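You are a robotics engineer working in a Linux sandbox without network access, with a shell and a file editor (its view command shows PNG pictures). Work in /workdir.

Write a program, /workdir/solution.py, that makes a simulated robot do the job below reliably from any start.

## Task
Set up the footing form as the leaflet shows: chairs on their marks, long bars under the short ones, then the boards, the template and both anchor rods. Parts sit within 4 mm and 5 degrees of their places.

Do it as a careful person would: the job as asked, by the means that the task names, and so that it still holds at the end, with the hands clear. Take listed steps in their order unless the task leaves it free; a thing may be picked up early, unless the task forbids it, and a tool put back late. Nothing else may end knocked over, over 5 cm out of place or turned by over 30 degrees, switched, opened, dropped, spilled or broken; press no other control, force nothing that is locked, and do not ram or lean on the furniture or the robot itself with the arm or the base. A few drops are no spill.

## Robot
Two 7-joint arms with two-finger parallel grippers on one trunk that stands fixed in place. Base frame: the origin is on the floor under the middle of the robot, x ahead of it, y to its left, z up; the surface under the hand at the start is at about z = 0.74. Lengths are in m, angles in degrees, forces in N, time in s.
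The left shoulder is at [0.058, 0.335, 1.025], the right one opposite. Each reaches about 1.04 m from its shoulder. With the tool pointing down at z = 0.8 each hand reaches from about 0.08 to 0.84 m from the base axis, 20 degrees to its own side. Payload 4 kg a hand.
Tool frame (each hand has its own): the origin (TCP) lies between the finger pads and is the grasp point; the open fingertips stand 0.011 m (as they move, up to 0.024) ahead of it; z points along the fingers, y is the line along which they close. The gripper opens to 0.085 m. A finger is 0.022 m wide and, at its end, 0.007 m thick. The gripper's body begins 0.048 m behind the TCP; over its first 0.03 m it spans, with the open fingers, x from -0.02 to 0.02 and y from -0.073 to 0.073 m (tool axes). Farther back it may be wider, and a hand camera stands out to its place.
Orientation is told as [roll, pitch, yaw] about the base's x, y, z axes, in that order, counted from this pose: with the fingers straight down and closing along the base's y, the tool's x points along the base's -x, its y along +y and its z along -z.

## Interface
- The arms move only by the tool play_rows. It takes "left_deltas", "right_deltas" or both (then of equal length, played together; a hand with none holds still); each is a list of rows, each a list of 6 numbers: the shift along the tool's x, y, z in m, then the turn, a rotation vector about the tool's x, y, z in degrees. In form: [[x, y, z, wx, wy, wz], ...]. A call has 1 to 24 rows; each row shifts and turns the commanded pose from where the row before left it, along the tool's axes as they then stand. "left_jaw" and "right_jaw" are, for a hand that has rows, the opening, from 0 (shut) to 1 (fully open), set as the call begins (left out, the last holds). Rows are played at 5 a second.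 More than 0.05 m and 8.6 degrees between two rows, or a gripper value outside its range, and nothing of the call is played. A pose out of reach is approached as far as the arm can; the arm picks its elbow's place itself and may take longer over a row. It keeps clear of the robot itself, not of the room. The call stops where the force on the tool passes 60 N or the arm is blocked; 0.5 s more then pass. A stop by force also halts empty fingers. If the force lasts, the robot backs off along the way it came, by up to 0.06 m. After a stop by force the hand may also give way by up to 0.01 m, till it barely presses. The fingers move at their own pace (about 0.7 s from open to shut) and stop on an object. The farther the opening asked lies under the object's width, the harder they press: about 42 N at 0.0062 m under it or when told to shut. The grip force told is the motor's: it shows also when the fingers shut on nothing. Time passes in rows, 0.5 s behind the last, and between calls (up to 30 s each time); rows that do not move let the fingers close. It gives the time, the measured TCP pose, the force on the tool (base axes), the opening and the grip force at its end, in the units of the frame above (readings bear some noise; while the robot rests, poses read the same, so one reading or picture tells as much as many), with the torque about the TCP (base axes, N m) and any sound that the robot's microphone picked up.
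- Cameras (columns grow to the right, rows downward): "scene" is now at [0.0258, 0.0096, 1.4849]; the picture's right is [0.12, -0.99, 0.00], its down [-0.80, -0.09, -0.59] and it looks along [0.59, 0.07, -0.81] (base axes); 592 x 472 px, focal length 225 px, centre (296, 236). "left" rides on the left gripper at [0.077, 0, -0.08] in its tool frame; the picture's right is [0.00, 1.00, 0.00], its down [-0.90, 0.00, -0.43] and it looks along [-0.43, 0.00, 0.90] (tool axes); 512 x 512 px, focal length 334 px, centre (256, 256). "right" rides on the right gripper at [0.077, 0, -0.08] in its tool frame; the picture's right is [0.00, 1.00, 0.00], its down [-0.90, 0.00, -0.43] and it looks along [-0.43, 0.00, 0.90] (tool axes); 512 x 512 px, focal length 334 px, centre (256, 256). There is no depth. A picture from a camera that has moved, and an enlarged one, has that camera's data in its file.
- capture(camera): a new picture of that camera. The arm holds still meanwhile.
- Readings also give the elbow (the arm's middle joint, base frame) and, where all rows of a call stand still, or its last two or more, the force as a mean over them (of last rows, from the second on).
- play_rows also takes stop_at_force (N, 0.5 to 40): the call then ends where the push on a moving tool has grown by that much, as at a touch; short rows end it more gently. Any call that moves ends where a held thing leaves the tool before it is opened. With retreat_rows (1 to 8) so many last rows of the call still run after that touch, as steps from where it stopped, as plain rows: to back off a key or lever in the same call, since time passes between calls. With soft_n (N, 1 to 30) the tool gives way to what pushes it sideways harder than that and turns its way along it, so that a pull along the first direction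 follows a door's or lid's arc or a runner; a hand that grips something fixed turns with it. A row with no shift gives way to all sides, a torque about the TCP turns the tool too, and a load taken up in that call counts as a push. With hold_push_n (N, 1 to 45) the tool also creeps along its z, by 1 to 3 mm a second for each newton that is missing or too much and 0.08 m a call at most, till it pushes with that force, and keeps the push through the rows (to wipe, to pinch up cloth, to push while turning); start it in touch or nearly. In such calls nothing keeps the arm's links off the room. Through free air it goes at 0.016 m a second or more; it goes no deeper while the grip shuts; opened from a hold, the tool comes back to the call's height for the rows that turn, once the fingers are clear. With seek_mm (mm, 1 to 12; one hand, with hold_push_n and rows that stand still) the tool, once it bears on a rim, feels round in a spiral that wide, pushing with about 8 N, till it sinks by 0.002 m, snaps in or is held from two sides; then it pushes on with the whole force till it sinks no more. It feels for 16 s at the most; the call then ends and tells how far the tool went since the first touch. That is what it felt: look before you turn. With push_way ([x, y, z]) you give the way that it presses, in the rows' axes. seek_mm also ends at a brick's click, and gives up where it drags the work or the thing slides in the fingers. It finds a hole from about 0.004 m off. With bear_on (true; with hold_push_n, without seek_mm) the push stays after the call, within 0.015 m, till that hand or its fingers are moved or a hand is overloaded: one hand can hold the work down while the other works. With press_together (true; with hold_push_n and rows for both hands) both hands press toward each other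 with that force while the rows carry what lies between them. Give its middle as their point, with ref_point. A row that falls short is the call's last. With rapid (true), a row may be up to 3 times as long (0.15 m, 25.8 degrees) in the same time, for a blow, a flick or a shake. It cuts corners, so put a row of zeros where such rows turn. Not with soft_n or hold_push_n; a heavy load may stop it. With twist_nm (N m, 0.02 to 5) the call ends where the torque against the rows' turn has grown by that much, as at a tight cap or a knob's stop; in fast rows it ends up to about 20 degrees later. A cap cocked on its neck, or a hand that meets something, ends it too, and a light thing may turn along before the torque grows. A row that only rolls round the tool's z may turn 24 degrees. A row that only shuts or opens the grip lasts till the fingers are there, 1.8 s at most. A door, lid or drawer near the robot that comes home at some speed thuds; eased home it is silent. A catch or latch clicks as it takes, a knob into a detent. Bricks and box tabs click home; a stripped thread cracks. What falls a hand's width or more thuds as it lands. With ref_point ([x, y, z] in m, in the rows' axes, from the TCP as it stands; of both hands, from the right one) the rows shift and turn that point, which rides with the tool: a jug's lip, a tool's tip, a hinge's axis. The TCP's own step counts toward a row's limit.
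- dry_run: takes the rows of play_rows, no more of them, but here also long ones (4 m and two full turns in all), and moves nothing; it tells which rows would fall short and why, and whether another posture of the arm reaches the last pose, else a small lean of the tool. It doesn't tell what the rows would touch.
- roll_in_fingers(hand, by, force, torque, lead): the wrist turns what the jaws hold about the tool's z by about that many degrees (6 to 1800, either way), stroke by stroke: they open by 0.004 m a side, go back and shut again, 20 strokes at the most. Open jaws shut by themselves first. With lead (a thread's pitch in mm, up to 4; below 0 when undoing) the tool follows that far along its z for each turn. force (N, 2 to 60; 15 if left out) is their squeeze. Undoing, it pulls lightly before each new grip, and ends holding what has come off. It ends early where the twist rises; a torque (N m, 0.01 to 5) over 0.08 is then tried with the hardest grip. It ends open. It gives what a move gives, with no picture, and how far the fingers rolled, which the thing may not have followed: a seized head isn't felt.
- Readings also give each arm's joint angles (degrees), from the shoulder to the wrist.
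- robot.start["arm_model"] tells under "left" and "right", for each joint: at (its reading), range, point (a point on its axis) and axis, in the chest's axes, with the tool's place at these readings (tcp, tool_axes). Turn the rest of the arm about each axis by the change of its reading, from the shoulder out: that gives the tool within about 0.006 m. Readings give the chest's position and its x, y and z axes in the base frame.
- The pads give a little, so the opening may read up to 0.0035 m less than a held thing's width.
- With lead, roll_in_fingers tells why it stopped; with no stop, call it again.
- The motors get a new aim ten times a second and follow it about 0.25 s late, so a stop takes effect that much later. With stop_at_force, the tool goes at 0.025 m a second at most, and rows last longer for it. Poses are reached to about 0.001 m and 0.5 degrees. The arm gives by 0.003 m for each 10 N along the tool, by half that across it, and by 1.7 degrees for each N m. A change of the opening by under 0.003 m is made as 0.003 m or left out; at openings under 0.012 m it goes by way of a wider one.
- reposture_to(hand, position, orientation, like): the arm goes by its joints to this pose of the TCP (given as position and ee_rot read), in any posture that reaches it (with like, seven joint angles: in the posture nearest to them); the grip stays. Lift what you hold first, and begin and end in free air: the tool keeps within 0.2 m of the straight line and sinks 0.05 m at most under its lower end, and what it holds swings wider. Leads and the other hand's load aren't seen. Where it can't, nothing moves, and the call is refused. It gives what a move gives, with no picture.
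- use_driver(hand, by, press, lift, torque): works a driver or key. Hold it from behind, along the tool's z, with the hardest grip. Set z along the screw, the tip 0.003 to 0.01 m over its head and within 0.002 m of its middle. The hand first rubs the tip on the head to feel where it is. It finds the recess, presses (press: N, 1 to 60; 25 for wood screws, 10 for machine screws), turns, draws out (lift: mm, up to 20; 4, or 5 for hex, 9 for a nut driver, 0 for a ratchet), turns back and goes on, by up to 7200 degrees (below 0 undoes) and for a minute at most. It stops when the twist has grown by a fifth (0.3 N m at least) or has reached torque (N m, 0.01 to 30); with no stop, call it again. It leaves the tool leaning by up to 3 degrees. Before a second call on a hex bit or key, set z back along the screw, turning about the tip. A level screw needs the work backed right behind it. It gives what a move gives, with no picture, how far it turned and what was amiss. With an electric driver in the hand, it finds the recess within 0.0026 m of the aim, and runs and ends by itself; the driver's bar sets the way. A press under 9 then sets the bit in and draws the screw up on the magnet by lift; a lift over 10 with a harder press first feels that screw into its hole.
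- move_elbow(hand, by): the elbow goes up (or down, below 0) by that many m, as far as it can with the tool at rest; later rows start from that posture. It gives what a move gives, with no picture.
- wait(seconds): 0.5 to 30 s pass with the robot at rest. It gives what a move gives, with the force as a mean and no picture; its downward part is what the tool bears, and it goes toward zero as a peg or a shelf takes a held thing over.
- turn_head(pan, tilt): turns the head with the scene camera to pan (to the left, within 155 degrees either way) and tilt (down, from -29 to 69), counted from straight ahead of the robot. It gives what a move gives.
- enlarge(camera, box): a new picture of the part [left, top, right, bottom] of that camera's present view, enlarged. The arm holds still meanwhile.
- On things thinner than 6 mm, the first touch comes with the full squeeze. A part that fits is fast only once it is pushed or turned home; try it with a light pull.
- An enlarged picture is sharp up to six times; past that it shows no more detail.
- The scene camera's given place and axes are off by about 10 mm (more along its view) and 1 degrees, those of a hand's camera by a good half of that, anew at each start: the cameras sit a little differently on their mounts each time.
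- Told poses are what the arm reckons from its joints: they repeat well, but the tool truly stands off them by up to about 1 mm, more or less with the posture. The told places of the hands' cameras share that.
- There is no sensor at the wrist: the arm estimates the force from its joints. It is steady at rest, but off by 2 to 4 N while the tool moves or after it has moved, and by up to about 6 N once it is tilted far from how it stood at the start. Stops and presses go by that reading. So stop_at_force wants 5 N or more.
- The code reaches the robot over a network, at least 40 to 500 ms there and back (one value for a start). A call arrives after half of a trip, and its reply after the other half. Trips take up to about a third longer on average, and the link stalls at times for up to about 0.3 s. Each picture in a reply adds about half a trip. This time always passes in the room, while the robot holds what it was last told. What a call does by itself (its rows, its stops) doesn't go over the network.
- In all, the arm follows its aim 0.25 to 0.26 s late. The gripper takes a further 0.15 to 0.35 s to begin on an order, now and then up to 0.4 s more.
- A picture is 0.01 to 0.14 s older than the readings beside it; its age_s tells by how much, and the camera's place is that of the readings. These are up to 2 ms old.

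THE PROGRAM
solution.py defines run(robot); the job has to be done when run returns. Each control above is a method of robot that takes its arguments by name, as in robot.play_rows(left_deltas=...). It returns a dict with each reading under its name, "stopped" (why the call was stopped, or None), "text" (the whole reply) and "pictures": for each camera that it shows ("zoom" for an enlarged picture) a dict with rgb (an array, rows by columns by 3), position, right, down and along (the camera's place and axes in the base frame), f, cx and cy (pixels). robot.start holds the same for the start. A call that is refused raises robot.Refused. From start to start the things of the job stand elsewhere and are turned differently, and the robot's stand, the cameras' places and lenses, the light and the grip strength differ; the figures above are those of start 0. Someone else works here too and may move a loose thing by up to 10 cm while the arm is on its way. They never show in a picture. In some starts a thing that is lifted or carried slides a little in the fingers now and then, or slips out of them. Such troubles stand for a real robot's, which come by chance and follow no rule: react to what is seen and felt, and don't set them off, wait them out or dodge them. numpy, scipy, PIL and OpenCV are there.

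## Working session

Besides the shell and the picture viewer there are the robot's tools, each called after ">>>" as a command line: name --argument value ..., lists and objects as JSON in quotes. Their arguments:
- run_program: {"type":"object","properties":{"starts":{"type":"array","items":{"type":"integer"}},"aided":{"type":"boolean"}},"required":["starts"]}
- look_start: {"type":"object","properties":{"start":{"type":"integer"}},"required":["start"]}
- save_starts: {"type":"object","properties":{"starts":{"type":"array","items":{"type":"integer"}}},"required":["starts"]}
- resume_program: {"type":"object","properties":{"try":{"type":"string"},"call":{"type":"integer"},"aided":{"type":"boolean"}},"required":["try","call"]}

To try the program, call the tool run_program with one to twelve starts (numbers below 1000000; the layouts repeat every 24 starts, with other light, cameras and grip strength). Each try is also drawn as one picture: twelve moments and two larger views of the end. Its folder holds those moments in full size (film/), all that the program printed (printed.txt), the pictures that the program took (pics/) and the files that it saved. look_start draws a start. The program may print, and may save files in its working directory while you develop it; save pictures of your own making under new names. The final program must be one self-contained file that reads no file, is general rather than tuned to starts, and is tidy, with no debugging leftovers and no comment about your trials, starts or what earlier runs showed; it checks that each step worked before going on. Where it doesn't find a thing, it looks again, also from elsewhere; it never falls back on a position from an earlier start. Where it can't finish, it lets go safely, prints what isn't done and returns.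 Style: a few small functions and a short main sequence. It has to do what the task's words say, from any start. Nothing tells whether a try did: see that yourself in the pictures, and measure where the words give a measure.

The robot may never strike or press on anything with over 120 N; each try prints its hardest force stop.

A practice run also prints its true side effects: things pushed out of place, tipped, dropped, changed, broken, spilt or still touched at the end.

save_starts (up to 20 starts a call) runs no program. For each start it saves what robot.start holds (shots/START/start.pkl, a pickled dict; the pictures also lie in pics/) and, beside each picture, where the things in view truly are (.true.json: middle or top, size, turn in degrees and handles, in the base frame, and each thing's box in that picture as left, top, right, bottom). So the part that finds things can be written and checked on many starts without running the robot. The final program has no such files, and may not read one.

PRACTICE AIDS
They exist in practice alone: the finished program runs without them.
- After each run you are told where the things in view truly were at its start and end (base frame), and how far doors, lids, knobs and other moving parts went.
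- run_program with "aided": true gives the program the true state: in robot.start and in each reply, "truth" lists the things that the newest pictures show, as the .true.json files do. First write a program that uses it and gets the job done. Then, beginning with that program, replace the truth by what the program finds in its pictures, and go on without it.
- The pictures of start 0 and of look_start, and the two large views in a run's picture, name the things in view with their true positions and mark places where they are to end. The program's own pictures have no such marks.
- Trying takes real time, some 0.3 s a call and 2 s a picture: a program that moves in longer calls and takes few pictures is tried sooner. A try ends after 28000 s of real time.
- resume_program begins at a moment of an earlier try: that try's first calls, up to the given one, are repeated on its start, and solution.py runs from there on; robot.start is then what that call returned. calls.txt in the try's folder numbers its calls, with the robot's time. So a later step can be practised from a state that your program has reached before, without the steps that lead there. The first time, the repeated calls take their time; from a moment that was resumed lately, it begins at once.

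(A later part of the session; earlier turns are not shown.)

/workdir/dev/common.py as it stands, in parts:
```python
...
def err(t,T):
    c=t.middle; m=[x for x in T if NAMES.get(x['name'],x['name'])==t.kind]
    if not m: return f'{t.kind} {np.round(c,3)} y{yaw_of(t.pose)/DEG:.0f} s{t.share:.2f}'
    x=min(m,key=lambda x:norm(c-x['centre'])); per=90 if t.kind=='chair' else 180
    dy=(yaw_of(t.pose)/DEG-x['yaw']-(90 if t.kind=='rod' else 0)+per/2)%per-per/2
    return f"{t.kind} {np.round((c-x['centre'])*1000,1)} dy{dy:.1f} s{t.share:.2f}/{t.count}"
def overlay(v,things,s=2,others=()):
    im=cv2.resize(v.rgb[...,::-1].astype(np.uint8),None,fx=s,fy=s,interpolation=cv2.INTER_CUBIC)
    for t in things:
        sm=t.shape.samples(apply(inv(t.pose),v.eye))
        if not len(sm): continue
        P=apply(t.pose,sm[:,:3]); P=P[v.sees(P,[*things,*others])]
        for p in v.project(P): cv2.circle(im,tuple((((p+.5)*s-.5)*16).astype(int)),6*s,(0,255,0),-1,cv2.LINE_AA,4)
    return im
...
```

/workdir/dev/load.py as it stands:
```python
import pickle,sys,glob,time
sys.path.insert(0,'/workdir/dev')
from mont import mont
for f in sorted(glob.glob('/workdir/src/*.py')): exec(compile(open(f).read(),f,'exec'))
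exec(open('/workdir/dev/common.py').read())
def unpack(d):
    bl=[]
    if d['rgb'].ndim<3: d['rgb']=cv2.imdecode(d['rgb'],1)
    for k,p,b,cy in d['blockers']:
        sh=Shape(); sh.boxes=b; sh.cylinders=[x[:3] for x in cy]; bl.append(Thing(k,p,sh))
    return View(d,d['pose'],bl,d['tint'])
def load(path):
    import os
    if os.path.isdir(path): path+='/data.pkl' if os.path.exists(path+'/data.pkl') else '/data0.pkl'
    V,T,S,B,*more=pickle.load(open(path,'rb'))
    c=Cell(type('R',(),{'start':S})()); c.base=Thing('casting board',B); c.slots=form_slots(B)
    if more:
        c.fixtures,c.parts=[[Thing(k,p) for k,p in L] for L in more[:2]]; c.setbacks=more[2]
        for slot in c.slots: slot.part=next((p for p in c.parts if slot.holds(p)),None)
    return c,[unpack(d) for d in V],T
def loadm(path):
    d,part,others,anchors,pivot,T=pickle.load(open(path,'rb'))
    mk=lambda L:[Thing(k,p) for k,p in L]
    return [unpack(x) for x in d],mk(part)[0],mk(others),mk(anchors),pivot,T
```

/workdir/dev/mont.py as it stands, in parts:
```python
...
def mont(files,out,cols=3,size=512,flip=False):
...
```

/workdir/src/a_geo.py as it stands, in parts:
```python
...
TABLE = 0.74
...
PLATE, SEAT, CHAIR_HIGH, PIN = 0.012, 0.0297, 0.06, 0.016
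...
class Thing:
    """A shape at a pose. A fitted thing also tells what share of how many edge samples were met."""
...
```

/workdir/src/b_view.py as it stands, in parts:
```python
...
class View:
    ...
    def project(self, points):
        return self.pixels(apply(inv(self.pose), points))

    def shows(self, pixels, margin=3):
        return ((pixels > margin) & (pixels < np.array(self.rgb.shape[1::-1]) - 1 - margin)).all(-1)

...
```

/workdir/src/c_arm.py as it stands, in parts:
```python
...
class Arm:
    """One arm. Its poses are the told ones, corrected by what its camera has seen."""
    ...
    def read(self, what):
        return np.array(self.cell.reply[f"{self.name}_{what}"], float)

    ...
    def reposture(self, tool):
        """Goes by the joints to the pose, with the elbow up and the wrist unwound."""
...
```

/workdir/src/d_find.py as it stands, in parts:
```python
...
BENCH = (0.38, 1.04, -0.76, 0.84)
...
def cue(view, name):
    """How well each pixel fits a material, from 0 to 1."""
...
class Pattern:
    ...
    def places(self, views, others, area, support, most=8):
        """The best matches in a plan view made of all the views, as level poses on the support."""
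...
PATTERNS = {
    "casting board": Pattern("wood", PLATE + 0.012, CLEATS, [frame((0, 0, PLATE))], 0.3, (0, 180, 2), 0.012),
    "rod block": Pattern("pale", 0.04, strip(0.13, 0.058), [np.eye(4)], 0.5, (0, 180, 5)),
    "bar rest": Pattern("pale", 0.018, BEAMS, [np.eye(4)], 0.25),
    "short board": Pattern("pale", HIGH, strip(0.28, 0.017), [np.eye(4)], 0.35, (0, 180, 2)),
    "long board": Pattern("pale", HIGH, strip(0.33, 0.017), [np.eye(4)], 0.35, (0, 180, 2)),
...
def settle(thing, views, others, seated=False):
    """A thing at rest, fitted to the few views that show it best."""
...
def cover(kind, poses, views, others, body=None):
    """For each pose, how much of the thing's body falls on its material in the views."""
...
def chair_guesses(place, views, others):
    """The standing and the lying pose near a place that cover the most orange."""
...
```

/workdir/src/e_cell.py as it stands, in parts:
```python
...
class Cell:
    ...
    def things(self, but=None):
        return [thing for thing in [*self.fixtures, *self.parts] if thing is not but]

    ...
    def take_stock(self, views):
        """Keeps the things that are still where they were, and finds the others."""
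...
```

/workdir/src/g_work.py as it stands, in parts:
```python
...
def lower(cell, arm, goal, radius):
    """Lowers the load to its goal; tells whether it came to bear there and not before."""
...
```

>>> run_program --starts '[50,51,52,53,55,56,57,58,59,60]' --aided true

```text
start 50: the program ran to its end; ended at 133 s after 78 calls; force stops 0; side effects: none; picture: runs/013_start50/film.png
truly, at the start (base frame, m): casting board middle [0.66, -0.032, 0.753], turned 2.0 degrees; bar chair middle [0.65, -0.476, 0.77], turned 173.0 degrees; bar chair middle [0.596, -0.59, 0.77], turned -134.0 degrees; bar chair middle [0.581, -0.517, 0.77], turned 90.0 degrees; bar chair middle [0.854, -0.469, 0.77], turned 103.0 degrees; long rebar middle [0.574, -0.269, 0.759], turned -10.0 degrees; long rebar middle [0.559, -0.351, 0.759], turned -10.0 degrees; short rebar middle [0.566, -0.31, 0.759], turned -10.0 degrees; short rebar middle [0.551, -0.393, 0.759], turned -10.0 degrees; short form board middle [0.699, 0.164, 0.792], turned 0.0 degrees; short form board middle [0.681, 0.23, 0.792], turned -1.0 degrees; long form board middle [0.694, 0.282, 0.784], turned 1.0 degrees; long form board middle [0.64, 0.324, 0.784], turned 0.0 degrees; anchor template middle [0.695, 0.429, 0.749], turned 21.0 degrees; anchor rod middle [0.882, -0.391, 0.753], turned 157.0 degrees; bar rest middle [0.563, -0.33, 0.751], turned -100.0 degrees
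truly, at the end (base frame, m): casting board middle [0.66, -0.032, 0.753], turned 2.0 degrees; bar chair middle [0.65, -0.476, 0.77], turned 173.0 degrees; bar chair middle [0.596, -0.59, 0.77], turned -134.0 degrees; bar chair middle [0.581, -0.517, 0.77], turned 90.0 degrees; bar chair middle [0.854, -0.469, 0.77], turned 103.0 degrees; long rebar middle [0.574, -0.269, 0.759], turned -10.0 degrees; long rebar middle [0.559, -0.351, 0.759], turned -10.0 degrees; short rebar middle [0.566, -0.31, 0.759], turned -10.0 degrees; short rebar middle [0.551, -0.393, 0.759], turned -10.0 degrees; short form board middle [0.699, 0.164, 0.792], turned 0.0 degrees; short form board middle [0.681, 0.23, 0.792], turned -1.0 degrees; long form board middle [0.694, 0.282, 0.784], turned 1.0 degrees; long form board middle [0.64, 0.324, 0.784], turned 0.0 degrees; anchor template middle [0.695, 0.429, 0.749], turned 21.0 degrees; anchor rod middle [0.882, -0.391, 0.753], turned 157.0 degrees; anchor rod middle [0.815, -0.552, 0.753], turned 66.0 degrees
[[-14, 25, 33, 78, -14, 80, 18], [-46, 24, -17, 77, 6, 80, 1]]
filled 0 setbacks 0 real 140s cpu 10s

start 51: the program ran to its end; ended at 129 s after 77 calls; force stops 0; side effects: none; picture: runs/013_start51/film.png
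truly, at the start (base frame, m): casting board middle [0.641, -0.043, 0.753], turned -87.0 degrees; bar chair middle [0.824, -0.541, 0.77], turned -112.0 degrees; bar chair middle [0.859, -0.339, 0.77], turned 24.0 degrees; bar chair middle [0.478, -0.508, 0.77], turned -110.0 degrees; bar chair middle [0.664, -0.508, 0.77], turned -27.0 degrees; long rebar middle [0.609, -0.279, 0.759], turned -1.0 degrees; long rebar middle [0.445, -0.236, 0.746], turned -90.0 degrees; short rebar middle [0.608, -0.321, 0.759], turned -1.0 degrees; short rebar middle [0.922, -0.523, 0.746], turned -115.0 degrees; short form board middle [0.682, 0.184, 0.792], turned 2.0 degrees; short form board middle [0.743, 0.231, 0.792], turned -3.0 degrees; long form board middle [0.753, 0.284, 0.784], turned 0.0 degrees; long form board middle [0.627, 0.324, 0.784], turned -1.0 degrees; anchor template middle [0.691, 0.495, 0.749], turned 7.0 degrees; anchor rod middle [0.549, -0.522, 0.753], turned -117.0 degrees; anchor rod middle [0.679, -0.432, 0.753], turned 139.0 degrees
truly, at the end (base frame, m): casting board middle [0.641, -0.043, 0.753], turned -87.0 degrees; bar chair middle [0.824, -0.541, 0.77], turned -112.0 degrees; bar chair middle [0.859, -0.339, 0.77], turned 24.0 degrees; bar chair middle [0.478, -0.508, 0.77], turned -110.0 degrees; bar chair middle [0.664, -0.508, 0.77], turned -27.0 degrees; long rebar middle [0.609, -0.279, 0.759], turned -1.0 degrees; long rebar middle [0.445, -0.236, 0.746], turned -90.0 degrees; short rebar middle [0.608, -0.321, 0.759], turned -1.0 degrees; short rebar middle [0.922, -0.523, 0.746], turned -115.0 degrees; short form board middle [0.682, 0.184, 0.792], turned 2.0 degrees; short form board middle [0.743, 0.231, 0.792], turned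 -3.0 degrees; long form board middle [0.753, 0.284, 0.784], turned 0.0 degrees; long form board middle [0.627, 0.324, 0.784], turned -1.0 degrees; anchor template middle [0.691, 0.495, 0.749], turned 7.0 degrees; anchor rod middle [0.549, -0.522, 0.753], turned -117.0 degrees; anchor rod middle [0.679, -0.432, 0.753], turned 139.0 degrees
[[-13, 25, 35, 79, -14, 80, 19], [-45, 24, -16, 78, 7, 79, 1]]
filled 0 setbacks 0 real 135s cpu 11s

start 52: the program ran to its end; ended at 135 s after 78 calls; force stops 0; side effects: none; picture: runs/013_start52/film.png
truly, at the start (base frame, m): casting board middle [0.611, 0.017, 0.753], turned -90.0 degrees; bar chair middle [0.584, -0.433, 0.77], turned -85.0 degrees; bar chair middle [0.461, -0.39, 0.77], turned 134.0 degrees; bar chair middle [0.505, -0.465, 0.77], turned 128.0 degrees; bar chair middle [0.748, -0.506, 0.77], turned 44.0 degrees; long rebar middle [0.606, -0.224, 0.759], turned -4.0 degrees; long rebar middle [0.6, -0.308, 0.759], turned -4.0 degrees; short rebar middle [0.603, -0.266, 0.759], turned -4.0 degrees; short rebar middle [0.597, -0.35, 0.759], turned -4.0 degrees; short form board middle [0.654, 0.237, 0.792], turned 2.0 degrees; short form board middle [0.64, 0.28, 0.792], turned 0.0 degrees; long form board middle [0.762, 0.328, 0.784], turned 2.0 degrees; long form board middle [0.631, 0.376, 0.784], turned 0.0 degrees; anchor template middle [0.672, 0.481, 0.749], turned 16.0 degrees; anchor rod middle [0.866, -0.348, 0.753], turned -66.0 degrees; anchor rod middle [0.836, -0.433, 0.753], turned 4.0 degrees
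truly, at the end (base frame, m): casting board middle [0.611, 0.017, 0.753], turned -90.0 degrees; bar chair middle [0.584, -0.433, 0.77], turned -85.0 degrees; bar chair middle [0.461, -0.39, 0.77], turned 134.0 degrees; bar chair middle [0.505, -0.465, 0.77], turned 128.0 degrees; bar chair middle [0.748, -0.506, 0.77], turned 44.0 degrees; long rebar middle [0.606, -0.224, 0.759], turned -4.0 degrees; long rebar middle [0.6, -0.308, 0.759], turned -4.0 degrees; short rebar middle [0.603, -0.266, 0.759], turned -4.0 degrees; short rebar middle [0.597, -0.35, 0.759], turned -4.0 degrees; short form board middle [0.654, 0.237, 0.792], turned 2.0 degrees; short form board middle [0.64, 0.28, 0.792], turned 0.0 degrees; long form board middle [0.762, 0.328, 0.784], turned 2.0 degrees; long form board middle [0.631, 0.376, 0.784], turned 0.0 degrees; anchor template middle [0.672, 0.481, 0.749], turned 16.0 degrees; anchor rod middle [0.866, -0.348, 0.753], turned -66.0 degrees; anchor rod middle [0.836, -0.433, 0.753], turned 4.0 degrees
[[-12, 25, 36, 79, -15, 80, 19], [-50, 25, -25, 78, 10, 79, -2]]
filled 0 setbacks 0 real 140s cpu 10s

start 53: the program ran to its end; ended at 124 s after 82 calls; force stops 0; side effects: none; picture: runs/013_start53/film.png
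truly, at the start (base frame, m): casting board middle [0.615, -0.005, 0.753], turned -88.0 degrees; bar chair middle [0.502, -0.502, 0.77], turned -148.0 degrees; bar chair middle [0.749, -0.53, 0.77], turned -137.0 degrees; bar chair middle [0.632, -0.514, 0.77], turned -46.0 degrees; bar chair middle [0.758, -0.43, 0.77], turned -84.0 degrees; long rebar middle [0.553, -0.251, 0.759], turned 2.0 degrees; long rebar middle [0.556, -0.335, 0.759], turned 2.0 degrees; short rebar middle [0.555, -0.293, 0.759], turned 2.0 degrees; short rebar middle [0.558, -0.377, 0.759], turned 2.0 degrees; short form board middle [0.59, 0.236, 0.792], turned 1.0 degrees; short form board middle [0.64, 0.28, 0.792], turned 0.0 degrees; long form board middle [0.669, 0.329, 0.784], turned 5.0 degrees; long form board middle [0.754, 0.412, 0.784], turned 6.0 degrees; anchor template middle [0.681, 0.56, 0.749], turned 170.0 degrees; anchor rod middle [0.675, -0.425, 0.753], turned -156.0 degrees; anchor rod middle [0.563, -0.449, 0.753], turned 135.0 degrees
truly, at the end (base frame, m): casting board middle [0.615, -0.005, 0.753], turned -88.0 degrees; bar chair middle [0.502, -0.502, 0.77], turned -148.0 degrees; bar chair middle [0.749, -0.53, 0.77], turned -137.0 degrees; bar chair middle [0.632, -0.514, 0.77], turned -46.0 degrees; bar chair middle [0.758, -0.43, 0.77], turned -84.0 degrees; long rebar middle [0.553, -0.251, 0.759], turned 2.0 degrees; long rebar middle [0.556, -0.335, 0.759], turned 2.0 degrees; short rebar middle [0.555, -0.293, 0.759], turned 2.0 degrees; short rebar middle [0.558, -0.377, 0.759], turned 2.0 degrees; short form board middle [0.59, 0.236, 0.792], turned 1.0 degrees; short form board middle [0.64, 0.28, 0.792], turned 0.0 degrees; long form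 board middle [0.669, 0.329, 0.784], turned 5.0 degrees; long form board middle [0.754, 0.412, 0.784], turned 6.0 degrees; anchor template middle [0.681, 0.56, 0.749], turned 170.0 degrees; anchor rod middle [0.675, -0.425, 0.753], turned -156.0 degrees; anchor rod middle [0.563, -0.449, 0.753], turned 135.0 degrees
[[-13, 25, 33, 79, -13, 80, 18], [-48, 25, -20, 78, 8, 79, -1]]
filled 0 setbacks 0 real 132s cpu 10s

start 55: the program ran to its end; ended at 128 s after 78 calls; force stops 0; side effects: none; picture: runs/013_start55/film.png
truly, at the start (base frame, m): casting board middle [0.64, 0.1, 0.753], turned -90.0 degrees; bar chair middle [0.692, -0.132, 0.77], turned 83.0 degrees; bar chair middle [0.752, -0.409, 0.77], turned -110.0 degrees; bar chair middle [0.764, -0.331, 0.77], turned -94.0 degrees; bar chair middle [0.869, -0.259, 0.77], turned -98.0 degrees; long rebar middle [0.443, -0.184, 0.746], turned -87.0 degrees; long rebar middle [0.579, -0.223, 0.759], turned 3.0 degrees; short rebar middle [0.576, -0.181, 0.759], turned 3.0 degrees; short rebar middle [0.581, -0.265, 0.759], turned 3.0 degrees; short form board middle [0.644, 0.324, 0.792], turned -5.0 degrees; short form board middle [0.715, 0.389, 0.792], turned 1.0 degrees; long form board middle [0.666, 0.432, 0.784], turned -1.0 degrees; long form board middle [0.636, 0.486, 0.784], turned -3.0 degrees; anchor template middle [0.666, 0.574, 0.749], turned -11.0 degrees; anchor rod middle [0.663, -0.395, 0.753], turned 35.0 degrees; anchor rod middle [0.598, -0.416, 0.753], turned 112.0 degrees
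truly, at the end (base frame, m): casting board middle [0.64, 0.1, 0.753], turned -90.0 degrees; bar chair middle [0.692, -0.132, 0.77], turned 83.0 degrees; bar chair middle [0.752, -0.409, 0.77], turned -110.0 degrees; bar chair middle [0.764, -0.331, 0.77], turned -94.0 degrees; bar chair middle [0.869, -0.259, 0.77], turned -98.0 degrees; long rebar middle [0.443, -0.184, 0.746], turned -87.0 degrees; long rebar middle [0.579, -0.223, 0.759], turned 3.0 degrees; short rebar middle [0.576, -0.181, 0.759], turned 3.0 degrees; short rebar middle [0.581, -0.265, 0.759], turned 3.0 degrees; short form board middle [0.644, 0.324, 0.792], turned -5.0 degrees; short form board middle [0.715, 0.389, 0.792], turned 1.0 degrees; long form board middle [0.666, 0.432, 0.784], turned -1.0 degrees; long form board middle [0.636, 0.486, 0.784], turned -3.0 degrees; anchor template middle [0.666, 0.574, 0.749], turned -11.0 degrees; anchor rod middle [0.663, -0.395, 0.753], turned 35.0 degrees; anchor rod middle [0.598, -0.416, 0.753], turned 112.0 degrees
[[-16, 24, 28, 79, -11, 80, 16], [-50, 25, -25, 78, 11, 79, -3]]
filled 0 setbacks 0 real 136s cpu 10s

start 56: the program ran to its end; ended at 157 s after 79 calls; force stops 0; side effects: none; picture: runs/013_start56/film.png
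truly, at the start (base frame, m): casting board middle [0.676, 0.105, 0.753], turned -86.0 degrees; bar chair middle [0.511, -0.377, 0.77], turned -18.0 degrees; bar chair middle [0.711, -0.304, 0.77], turned -164.0 degrees; bar chair middle [0.688, -0.412, 0.77], turned -3.0 degrees; bar chair middle [0.869, -0.191, 0.77], turned -88.0 degrees; long rebar middle [0.596, -0.137, 0.759], turned -5.0 degrees; long rebar middle [0.588, -0.221, 0.759], turned -5.0 degrees; short rebar middle [0.592, -0.179, 0.759], turned -5.0 degrees; short rebar middle [0.584, -0.263, 0.759], turned -5.0 degrees; short form board middle [0.616, 0.34, 0.792], turned -1.0 degrees; short form board middle [0.64, 0.38, 0.792], turned 0.0 degrees; long form board middle [0.664, 0.431, 0.784], turned -4.0 degrees; long form board middle [0.64, 0.48, 0.784], turned 0.0 degrees; anchor template middle [0.695, 0.572, 0.749], turned -175.0 degrees; anchor rod middle [0.828, -0.279, 0.753], turned 117.0 degrees; anchor rod middle [0.603, -0.414, 0.753], turned 56.0 degrees
truly, at the end (base frame, m): casting board middle [0.676, 0.105, 0.753], turned -86.0 degrees; bar chair middle [0.511, -0.377, 0.77], turned -18.0 degrees; bar chair middle [0.711, -0.304, 0.77], turned -164.0 degrees; bar chair middle [0.688, -0.412, 0.77], turned -3.0 degrees; bar chair middle [0.869, -0.191, 0.77], turned -88.0 degrees; long rebar middle [0.596, -0.137, 0.759], turned -5.0 degrees; long rebar middle [0.588, -0.221, 0.759], turned -5.0 degrees; short rebar middle [0.592, -0.179, 0.759], turned -5.0 degrees; short rebar middle [0.584, -0.263, 0.759], turned -5.0 degrees; short form board middle [0.616, 0.34, 0.792], turned -1.0 degrees; short form board middle [0.64, 0.38, 0.792], turned 0.0 degrees; long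 form board middle [0.664, 0.431, 0.784], turned -4.0 degrees; long form board middle [0.64, 0.48, 0.784], turned 0.0 degrees; anchor template middle [0.695, 0.572, 0.749], turned -175.0 degrees; anchor rod middle [0.828, -0.279, 0.753], turned 117.0 degrees; anchor rod middle [0.603, -0.414, 0.753], turned 56.0 degrees
[[-21, 24, 22, 79, -9, 79, 14], [-50, 25, -24, 78, 10, 79, -2]]
filled 0 setbacks 0 real 164s cpu 10s

start 57: the program ran to its end; ended at 122 s after 77 calls; force stops 0; side effects: none; picture: runs/013_start57/film.png
truly, at the start (base frame, m): casting board middle [0.612, -0.084, 0.753], turned -89.0 degrees; bar chair middle [0.751, -0.52, 0.77], turned -59.0 degrees; bar chair middle [0.587, -0.534, 0.77], turned -81.0 degrees; bar chair middle [0.655, -0.629, 0.77], turned -56.0 degrees; bar chair middle [0.673, -0.556, 0.77], turned 119.0 degrees; long rebar middle [0.562, -0.327, 0.759], turned 8.0 degrees; long rebar middle [0.574, -0.41, 0.759], turned 8.0 degrees; short rebar middle [0.568, -0.369, 0.759], turned 8.0 degrees; short rebar middle [0.579, -0.452, 0.759], turned 8.0 degrees; short form board middle [0.637, 0.139, 0.792], turned -2.0 degrees; short form board middle [0.64, 0.18, 0.792], turned 0.0 degrees; long form board middle [0.701, 0.222, 0.784], turned -3.0 degrees; long form board middle [0.652, 0.305, 0.784], turned -3.0 degrees; anchor template middle [0.716, 0.449, 0.749], turned 19.0 degrees; anchor rod middle [0.833, -0.178, 0.753], turned 15.0 degrees; anchor rod middle [0.508, -0.599, 0.753], turned 18.0 degrees
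truly, at the end (base frame, m): casting board middle [0.612, -0.084, 0.753], turned -89.0 degrees; bar chair middle [0.751, -0.52, 0.77], turned -59.0 degrees; bar chair middle [0.587, -0.534, 0.77], turned -81.0 degrees; bar chair middle [0.655, -0.629, 0.77], turned -56.0 degrees; bar chair middle [0.673, -0.556, 0.77], turned 119.0 degrees; long rebar middle [0.562, -0.327, 0.759], turned 8.0 degrees; long rebar middle [0.574, -0.41, 0.759], turned 8.0 degrees; short rebar middle [0.568, -0.369, 0.759], turned 8.0 degrees; short rebar middle [0.579, -0.452, 0.759], turned 8.0 degrees; short form board middle [0.637, 0.139, 0.792], turned -2.0 degrees; short form board middle [0.64, 0.18, 0.792], turned 0.0 degrees; long form board middle [0.701, 0.222, 0.784], turned -3.0 degrees; long form board middle [0.652, 0.305, 0.784], turned -3.0 degrees; anchor template middle [0.716, 0.449, 0.749], turned 19.0 degrees; anchor rod middle [0.833, -0.178, 0.753], turned 15.0 degrees; anchor rod middle [0.508, -0.599, 0.753], turned 18.0 degrees
[[-10, 26, 40, 79, -17, 81, 21], [-45, 24, -16, 78, 6, 79, 1]]
filled 0 setbacks 0 real 135s cpu 10s

start 58: the program ran to its end; ended at 126 s after 76 calls; force stops 0; side effects: none; picture: runs/013_start58/film.png
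truly, at the start (base frame, m): casting board middle [0.682, -0.003, 0.753], turned -89.0 degrees; bar chair middle [0.707, -0.57, 0.77], turned 159.0 degrees; bar chair middle [0.602, -0.455, 0.77], turned -118.0 degrees; bar chair middle [0.699, -0.472, 0.77], turned -115.0 degrees; bar chair middle [0.772, -0.492, 0.77], turned -54.0 degrees; long rebar middle [0.603, -0.253, 0.759], turned -1.0 degrees; long rebar middle [0.601, -0.337, 0.759], turned -1.0 degrees; short rebar middle [0.602, -0.295, 0.759], turned -1.0 degrees; short rebar middle [0.865, -0.45, 0.746], turned 57.0 degrees; short form board middle [0.699, 0.237, 0.792], turned -2.0 degrees; short form board middle [0.69, 0.28, 0.792], turned 0.0 degrees; long form board middle [0.708, 0.324, 0.784], turned 0.0 degrees; long form board middle [0.692, 0.376, 0.784], turned 2.0 degrees; anchor template middle [0.704, 0.457, 0.749], turned 5.0 degrees; anchor rod middle [0.768, -0.407, 0.753], turned 64.0 degrees; anchor rod middle [0.88, -0.131, 0.753], turned -7.0 degrees
truly, at the end (base frame, m): casting board middle [0.682, -0.003, 0.753], turned -89.0 degrees; bar chair middle [0.707, -0.57, 0.77], turned 159.0 degrees; bar chair middle [0.602, -0.455, 0.77], turned -118.0 degrees; bar chair middle [0.699, -0.472, 0.77], turned -115.0 degrees; bar chair middle [0.772, -0.492, 0.77], turned -54.0 degrees; long rebar middle [0.603, -0.253, 0.759], turned -1.0 degrees; long rebar middle [0.601, -0.337, 0.759], turned -1.0 degrees; short rebar middle [0.602, -0.295, 0.759], turned -1.0 degrees; short rebar middle [0.865, -0.45, 0.746], turned 57.0 degrees; short form board middle [0.699, 0.237, 0.792], turned -2.0 degrees; short form board middle [0.69, 0.28, 0.792], turned 0.0 degrees; long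 form board middle [0.708, 0.324, 0.784], turned 0.0 degrees; long form board middle [0.692, 0.376, 0.784], turned 2.0 degrees; anchor template middle [0.704, 0.457, 0.749], turned 5.0 degrees; anchor rod middle [0.768, -0.407, 0.753], turned 64.0 degrees; anchor rod middle [0.88, -0.131, 0.753], turned -7.0 degrees
[[-17, 24, 27, 79, -11, 80, 16], [-44, 24, -14, 78, 6, 78, 2]]
filled 0 setbacks 0 real 129s cpu 10s

start 59: the program ran to its end; ended at 121 s after 78 calls; force stops 0; side effects: none; picture: runs/013_start59/film.png
truly, at the start (base frame, m): casting board middle [0.642, 0.109, 0.753], turned -93.0 degrees; bar chair middle [0.515, -0.359, 0.77], turned -87.0 degrees; bar chair middle [0.68, -0.415, 0.77], turned -178.0 degrees; bar chair middle [0.639, -0.349, 0.77], turned -36.0 degrees; bar chair middle [0.854, -0.305, 0.77], turned 173.0 degrees; long rebar middle [0.574, -0.128, 0.759], turned 4.0 degrees; long rebar middle [0.461, -0.324, 0.746], turned -85.0 degrees; short rebar middle [0.577, -0.169, 0.759], turned 4.0 degrees; short rebar middle [0.583, -0.253, 0.759], turned 4.0 degrees; short form board middle [0.62, 0.334, 0.792], turned 1.0 degrees; short form board middle [0.636, 0.381, 0.792], turned 2.0 degrees; long form board middle [0.655, 0.434, 0.784], turned -3.0 degrees; long form board middle [0.64, 0.48, 0.784], turned 0.0 degrees; anchor template middle [0.674, 0.553, 0.749], turned 7.0 degrees; anchor rod middle [0.547, -0.417, 0.753], turned 171.0 degrees; anchor rod middle [0.741, -0.363, 0.753], turned 10.0 degrees
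truly, at the end (base frame, m): casting board middle [0.642, 0.109, 0.753], turned -93.0 degrees; bar chair middle [0.515, -0.359, 0.77], turned -87.0 degrees; bar chair middle [0.68, -0.415, 0.77], turned -178.0 degrees; bar chair middle [0.639, -0.349, 0.77], turned -36.0 degrees; bar chair middle [0.854, -0.305, 0.77], turned 173.0 degrees; long rebar middle [0.574, -0.128, 0.759], turned 4.0 degrees; long rebar middle [0.461, -0.324, 0.746], turned -85.0 degrees; short rebar middle [0.577, -0.169, 0.759], turned 4.0 degrees; short rebar middle [0.583, -0.253, 0.759], turned 4.0 degrees; short form board middle [0.62, 0.334, 0.792], turned 1.0 degrees; short form board middle [0.636, 0.381, 0.792], turned 2.0 degrees; long form board middle [0.655, 0.434, 0.784], turned -3.0 degrees; long form board middle [0.64, 0.48, 0.784], turned 0.0 degrees; anchor template middle [0.674, 0.553, 0.749], turned 7.0 degrees; anchor rod middle [0.547, -0.417, 0.753], turned 171.0 degrees; anchor rod middle [0.741, -0.363, 0.753], turned 10.0 degrees
[[-18, 24, 27, 79, -11, 80, 16], [-52, 26, -28, 77, 12, 80, -4]]
filled 0 setbacks 0 real 131s cpu 10s

start 60: the program ran to its end; ended at 120 s after 78 calls; force stops 0; side effects: none; picture: runs/013_start60/film.png
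truly, at the start (base frame, m): casting board middle [0.621, 0.11, 0.753], turned -89.0 degrees; bar chair middle [0.457, -0.315, 0.77], turned -75.0 degrees; bar chair middle [0.484, -0.404, 0.77], turned -16.0 degrees; bar chair middle [0.696, -0.432, 0.77], turned 78.0 degrees; bar chair middle [0.701, -0.34, 0.77], turned 162.0 degrees; long rebar middle [0.579, -0.134, 0.759], turned 10.0 degrees; long rebar middle [0.593, -0.216, 0.759], turned 10.0 degrees; short rebar middle [0.87, -0.146, 0.746], turned 58.0 degrees; short rebar middle [0.6, -0.258, 0.759], turned 10.0 degrees; short form board middle [0.636, 0.336, 0.792], turned 0.0 degrees; short form board middle [0.649, 0.386, 0.792], turned 5.0 degrees; long form board middle [0.726, 0.438, 0.784], turned 0.0 degrees; long form board middle [0.646, 0.482, 0.784], turned 2.0 degrees; anchor template middle [0.777, 0.562, 0.749], turned -177.0 degrees; anchor rod middle [0.637, -0.453, 0.754], turned -51.0 degrees; anchor rod middle [0.564, -0.391, 0.753], turned 71.0 degrees
truly, at the end (base frame, m): casting board middle [0.621, 0.11, 0.753], turned -89.0 degrees; bar chair middle [0.457, -0.315, 0.77], turned -75.0 degrees; bar chair middle [0.484, -0.404, 0.77], turned -16.0 degrees; bar chair middle [0.696, -0.432, 0.77], turned 78.0 degrees; bar chair middle [0.701, -0.34, 0.77], turned 162.0 degrees; long rebar middle [0.579, -0.134, 0.759], turned 10.0 degrees; long rebar middle [0.593, -0.216, 0.759], turned 10.0 degrees; short rebar middle [0.87, -0.146, 0.746], turned 58.0 degrees; short rebar middle [0.6, -0.258, 0.759], turned 10.0 degrees; short form board middle [0.636, 0.336, 0.792], turned 0.0 degrees; short form board middle [0.649, 0.386, 0.792], turned 5.0 degrees; long form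 board middle [0.726, 0.438, 0.784], turned 0.0 degrees; long form board middle [0.646, 0.482, 0.784], turned 2.0 degrees; anchor template middle [0.777, 0.562, 0.749], turned -177.0 degrees; anchor rod middle [0.637, -0.453, 0.754], turned -51.0 degrees; anchor rod middle [0.564, -0.391, 0.753], turned 71.0 degrees
[[-16, 24, 29, 79, -12, 80, 16], [-56, 27, -34, 78, 14, 80, -6]]
filled 0 setbacks 0 real 132s cpu 11s
```

```bash
cd /workdir
export OMP_NUM_THREADS=1 OPENBLAS_NUM_THREADS=1; (python3 dev/t7.py runs/013_start5[0-3] runs/013_start55 > /tmp/a.txt 2>&1 &) ; python3 dev/t7.py runs/013_start5[6-9] runs/013_start60 > /tmp/b.txt 2>&1; sleep 20; cat /tmp/a.txt /tmp/b.txt
```

```text
runs/013_start56 16s
   STAGE rod [ 0.85 -0.27  0.76] 70 r 9.3 g[-24.  18.] [c1.2 lean24 tw28 L0.686 o31] [c6.2 lean22 tw-100 L0.653 o31] 6.9s
   STAGE rod [ 0.62 -0.43  0.76] 77 r 6.3 g[-20.  16.] [c0.0 lean7 tw-30 L0.518 o31] [c4.1 lean7 tw121 L0.545 o31] 4.9s
   long board l 5.0 g[-8. 96.] [c0.5 lean35 tw-18 L0.439 o37] [c3.2 lean35 tw-83 L0.722 o37] h0.094 0.4s
  plan 34s
runs/013_start57 16s
  MISSING ['rod'] ['casting board', 'leaflet', 'rod block', 'bar rest']
runs/013_start58 16s
   short bar r 14.7 g[-6. 22.] [c13.3 lean35 tw61 L0.712 o49] [c0.0 lean35 tw-42 L0.599 o31] h0.022 2.7s
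   STAGE rod [ 0.79 -0.42  0.76] 63 r 6.8 g[-20.  16.] [c0.7 lean12 tw-15 L0.662 o31] [c3.9 lean7 tw-101 L0.672 o31] 4.0s
   STAGE rod [ 0.88 -0.15  0.76] 56 r 12.4 g[-17.  22.] [c5.6 lean26 tw80 L0.720 o31] [c3.7 lean18 tw-18 L0.637 o31] 9.0s
   long board l 20.8 g[-34.  95.] [c4.9 lean45 tw2 L0.399 o27] [c13.4 lean45 tw-83 L0.727 o37] h0.094 0.3s
  plan 29s
runs/013_start59 15s
  MISSING ['rod'] ['casting board', 'leaflet', 'rod block', 'bar rest']
runs/013_start60 14s
  ? short board [-40.7   0.9   0.4] dy-0.4 s0.61/1038
   long bar r 7.2 g[-1. 22.] [c6.2 lean25 tw-3 L0.463 o25] [c0.1 lean15 tw55 L0.635 o31] h0.034 7.8s
   STAGE rod [ 0.59 -0.4   0.76] 77 r 3.7 g[-20.  16.] [c0.0 lean7 tw-13 L0.473 o31] [c1.5 lean7 tw96 L0.407 o31] 3.9s
  plan 26s
```

```bash
cd /workdir && sleep 45; cat /tmp/a.txt; cat dev/t8.py; cat dev/mont.py
```

```text
runs/013_start50 16s
  ? chair [-2.7  2.1 -0. ] dy-0.0 s0.91/350
  ? chair [-3.1  0.8  0. ] dy0.6 s0.94/207
  ? long bar [-2.6  2.2 -0.1] dy-0.9 s0.89/361
  ? short bar [-2.7  1.4 -2.8] dy-0.7 s0.84/212
   short bar r 6.2 g[-1. 22.] [c5.0 lean25 tw-17 L0.437 o25] [c0.2 lean15 tw70 L0.582 o31] h0.022 5.2s
   STAGE rod [ 0.83 -0.56  0.76] 70 r 5.7 g[-24.  18.] [c0.1 lean22 tw-13 L0.669 o31] [c3.6 lean22 tw99 L0.608 o31] 8.1s
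   STAGE rod [ 0.89 -0.37  0.75] 70 NONE 7.4s
   short board l 6.3 g[-34.  93.] [c0.0 lean55 tw27 L0.390 o37] [c3.3 lean55 tw-82 L0.727 o37] h0.016 0.5s
   STAGE rod [ 0.89 -0.37  0.75] 84 NONE 8.7s
   rod None h0.084 9.5s
  plan 44s
runs/013_start51 16s
   short bar r 20.3 g[-9. 20.] [c18.5 lean45 tw43 L0.708 o65] [c0.1 lean45 tw-41 L0.497 o31] h0.022 1.6s
   long board l 6.0 g[-55.  87.] [c1.8 lean35 tw1 L0.336 o31] [c1.2 lean35 tw-75 L0.693 o37] h0.094 0.5s
   rod r 6.5 g[41. 11.] [c5.3 lean37 tw-13 L0.298 o31] [c0.7 lean48 tw-83 L0.660 o31] h0.084 1.7s
  plan 15s
runs/013_start52 14s
   STAGE rod [ 0.85 -0.36  0.76] 77 r 5.5 g[-36.  17.] [c0.3 lean38 tw33 L0.658 o31] [c1.2 lean38 tw44 L0.520 o31] 11.8s
   STAGE rod [ 0.84 -0.45  0.76] 77 r 7.6 g[-24.  18.] [c3.9 lean24 tw90 L0.722 o31] [c1.0 lean22 tw-25 L0.608 o31] 11.0s
  plan 39s
runs/013_start53 15s
   STAGE rod [ 0.58 -0.43  0.76] 77 r 5.0 g[-20.  16.] [c1.9 lean7 tw-117 L0.502 o31] [c0.9 lean7 tw-27 L0.624 o31] 18.5s
  plan 33s
runs/013_start55 13s
   STAGE rod [ 0.68 -0.41  0.76] 70 r 18.5 g[41. 11.] [c16.5 lean35 tw119 L0.687 o81] [c1.6 lean35 tw38 L0.522 o31] 6.7s
   STAGE rod [ 0.62 -0.41  0.76] 77 r 6.4 g[-20.  16.] [c0.0 lean7 tw32 L0.516 o31] [c4.2 lean7 tw99 L0.532 o31] 4.3s
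  plan 24s
exec(open('dev/load.py').read())
c,vs,T=load(sys.argv[1]); kinds=sys.argv[2].split(',')
c.take_stock(vs); others=[t for t in c.things() if t.kind not in kinds]
for k in kinds:
  for sup in (TABLE,TABLE+PLATE)[:1+('bar' in k)]:
    for p in PATTERNS[k].places(vs,others,BENCH,sup):
        gs=chair_guesses(p,vs,others) if k=='chair' else [p@r for r in PATTERNS[k].poses]
        for g in gs:
            f=settle(Thing(k,g),vs,others); print(np.round(p[:3,3],3),err(f,T),round(cover(k,[f.pose],vs,others)[0],2))
sel=[0,7,8,9,10,11]
mont([overlay(vs[i],c.things()) for i in sel],'pics/t8.png',3,500)
import cv2,numpy as np,sys
def mont(files,out,cols=3,size=512,flip=False):
    L=[]
    for f in files:
        a=cv2.imread(f) if isinstance(f,str) else f
        if a is None: print('missing',f); a=np.zeros((size,size,3),np.uint8)
        s=size/max(a.shape[:2]); a=cv2.resize(a,None,fx=s,fy=s,interpolation=cv2.INTER_AREA)
        if flip: a=a[::-1,::-1]
        b=np.zeros((size,size,3),np.uint8); b[:a.shape[0],:a.shape[1]]=a[:size,:size]
        if isinstance(f,str): cv2.putText(b,f.split('/')[-1][:-4],(4,14),0,0.5,(0,255,0),1)
        L.append(b)
    while len(L)%cols: L.append(L[0]*0)
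    cv2.imwrite(out,np.vstack([np.hstack(L[i:i+cols]) for i in range(0,len(L),cols)]))
if __name__=='__main__':
    mont(sys.argv[4:],sys.argv[1],int(sys.argv[2]),int(sys.argv[3]))
```

```bash
cd /workdir && cat > dev/t8.py <<'EOF'
exec(open('dev/load.py').read())
c,vs,T=load(sys.argv[1]); kinds=sys.argv[2].split(',')
c.take_stock(vs); others=[t for t in c.things() if t.kind not in kinds]
for k in kinds:
  for sup in (TABLE,TABLE+PLATE)[:1+('bar' in k)]:
    for p in PATTERNS[k].places(vs,others,BENCH,sup):
        gs=chair_guesses(p,vs,others) if k=='chair' else [p@r for r in PATTERNS[k].poses]
        for g in gs:
            f=settle(Thing(k,g),vs,others); print(np.round(p[:3,3],3),err(f,T),round(cover(k,[f.pose],vs,others)[0],2))
if len(sys.argv)>3:
    P=np.array([*eval(sys.argv[3]),0.75]); ims=[]
    for v in vs:
        p=v.project(P)
        if v.shows(p,10):
            im=overlay(v,c.things(),3); cu=cv2.resize(cue(v,PATTERNS[kinds[0]].material)*255,None,fx=3,fy=3); x,y=(p*3).astype(int); h=int(3*0.09*v.focal/norm(v.eye-P))
            sl=np.s_[max(y-h,0):y+h,max(x-h,0):x+h]; ims+=[im[sl],np.uint8(cu[sl])[...,None].repeat(3,2)]
    mont(ims[:12],'pics/t8.png',4,330)
EOF
python3 dev/t8.py runs/013_start57 rod 0.833,-0.178; cp pics/t8.png pics/t8a.png; python3 dev/t8.py runs/013_start59 rod 0.547,-0.417
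```

```text
[ 0.898 -0.076  0.74 ] rod [ 58.5 102.4  -3.8] dy-14.1 s0.32/371 0.88
[ 0.898 -0.076  0.74 ] rod [ 58.7 103.   -3.5] dy-17.2 s0.31/393 0.89
[ 0.836 -0.18   0.74 ] rod [ 1.1 -3.4  2.4] dy0.3 s0.62/421 0.4
[ 0.836 -0.18   0.74 ] rod [0.1 1.6 0.1] dy-1.0 s0.91/454 0.47
[0.896 0.088 0.74 ] rod [ 61.1 265.2   4.1] dy-14.9 s0.41/371 0.81
[0.896 0.088 0.74 ] rod [ 61.6 261.   -1.5] dy-11.1 s0.43/338 0.71
[ 0.898 -0.266  0.74 ] rod [ 52.8 -87.8   0.1] dy-13.8 s0.31/463 0.53
[ 0.898 -0.266  0.74 ] rod [ 61.9 -82.8  -4.3] dy-21.6 s0.40/403 0.41
[0.572 0.8   0.74 ] rod [-2.702e+02  9.744e+02  1.000e-01] dy38.0 s0.13/117 0.69
[0.572 0.8   0.74 ] rod [-2.594e+02  9.765e+02  1.000e-01] dy24.3 s0.21/130 0.69
[0.548 0.794 0.74 ] rod [-2.917e+02  9.653e+02  1.000e-01] dy-38.4 s0.23/100 0.66
[0.548 0.794 0.74 ] rod [-2.886e+02  9.676e+02  1.000e-01] dy-42.3 s0.26/93 0.62
[0.724 0.816 0.74 ] rod [-1.098e+02  9.987e+02  1.000e-01] dy58.1 s0.24/81 0.73
[0.724 0.816 0.74 ] rod [-1.149e+02  9.892e+02  1.000e-01] dy44.8 s0.31/88 0.7
[0.944 0.812 0.74 ] rod [1.103e+02 9.943e+02 1.000e-01] dy38.6 s0.33/78 0.47
[0.944 0.812 0.74 ] rod [1.124e+02 9.883e+02 1.000e-01] dy41.9 s0.45/78 0.43
[ 0.74 -0.36  0.74] rod [-1.5  0.1 -0.6] dy5.4 s0.58/410 0.31
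[ 0.74 -0.36  0.74] rod [ 0.3 -0.6  0.1] dy-1.2 s0.92/427 0.36
[ 0.546 -0.414  0.74 ] rod [-0.2 -0.3  0.1] dy0.8 s0.89/361 0.27
[ 0.546 -0.414  0.74 ] rod [ 0.3  1.2 -2. ] dy0.5 s0.57/368 0.25
[0.43 0.19 0.74] rod [-118.1  605.6   -2.8] dy8.3 s0.32/355 0.29
[0.43 0.19 0.74] rod [-118.5  606.8   -3. ] dy8.7 s0.26/351 0.29
[0.43 0.38 0.74] rod [-118.5  799.2   -3.6] dy7.6 s0.39/335 0.33
[0.43 0.38 0.74] rod [-3.106e+02  7.435e+02  1.000e-01] dy-6.5 s0.36/364 0.29
[ 0.43  -0.376  0.74 ] rod [-114.4   42.8    2.4] dy7.1 s0.40/343 0.25
[ 0.43  -0.376  0.74 ] rod [-115.5   42.3    2.4] dy7.0 s0.43/311 0.29
[ 0.428 -0.194  0.74 ] rod [-116.8  219.3    0.8] dy11.3 s0.35/379 0.23
[ 0.428 -0.194  0.74 ] rod [-119.4  223.7   -3.3] dy13.6 s0.39/374 0.21
[0.408 0.424 0.74 ] rod [-139.9  840.8    3.8] dy67.9 s0.23/289 0.23
[0.408 0.424 0.74 ] rod [-1.455e+02  8.456e+02  1.000e-01] dy65.5 s0.28/292 0.33
[ 0.402 -0.34   0.74 ] rod [-140.9   74.4    1.1] dy3.1 s0.33/373 0.27
[ 0.402 -0.34   0.74 ] rod [-143.9   71.9   -3.6] dy4.7 s0.29/382 0.26
```

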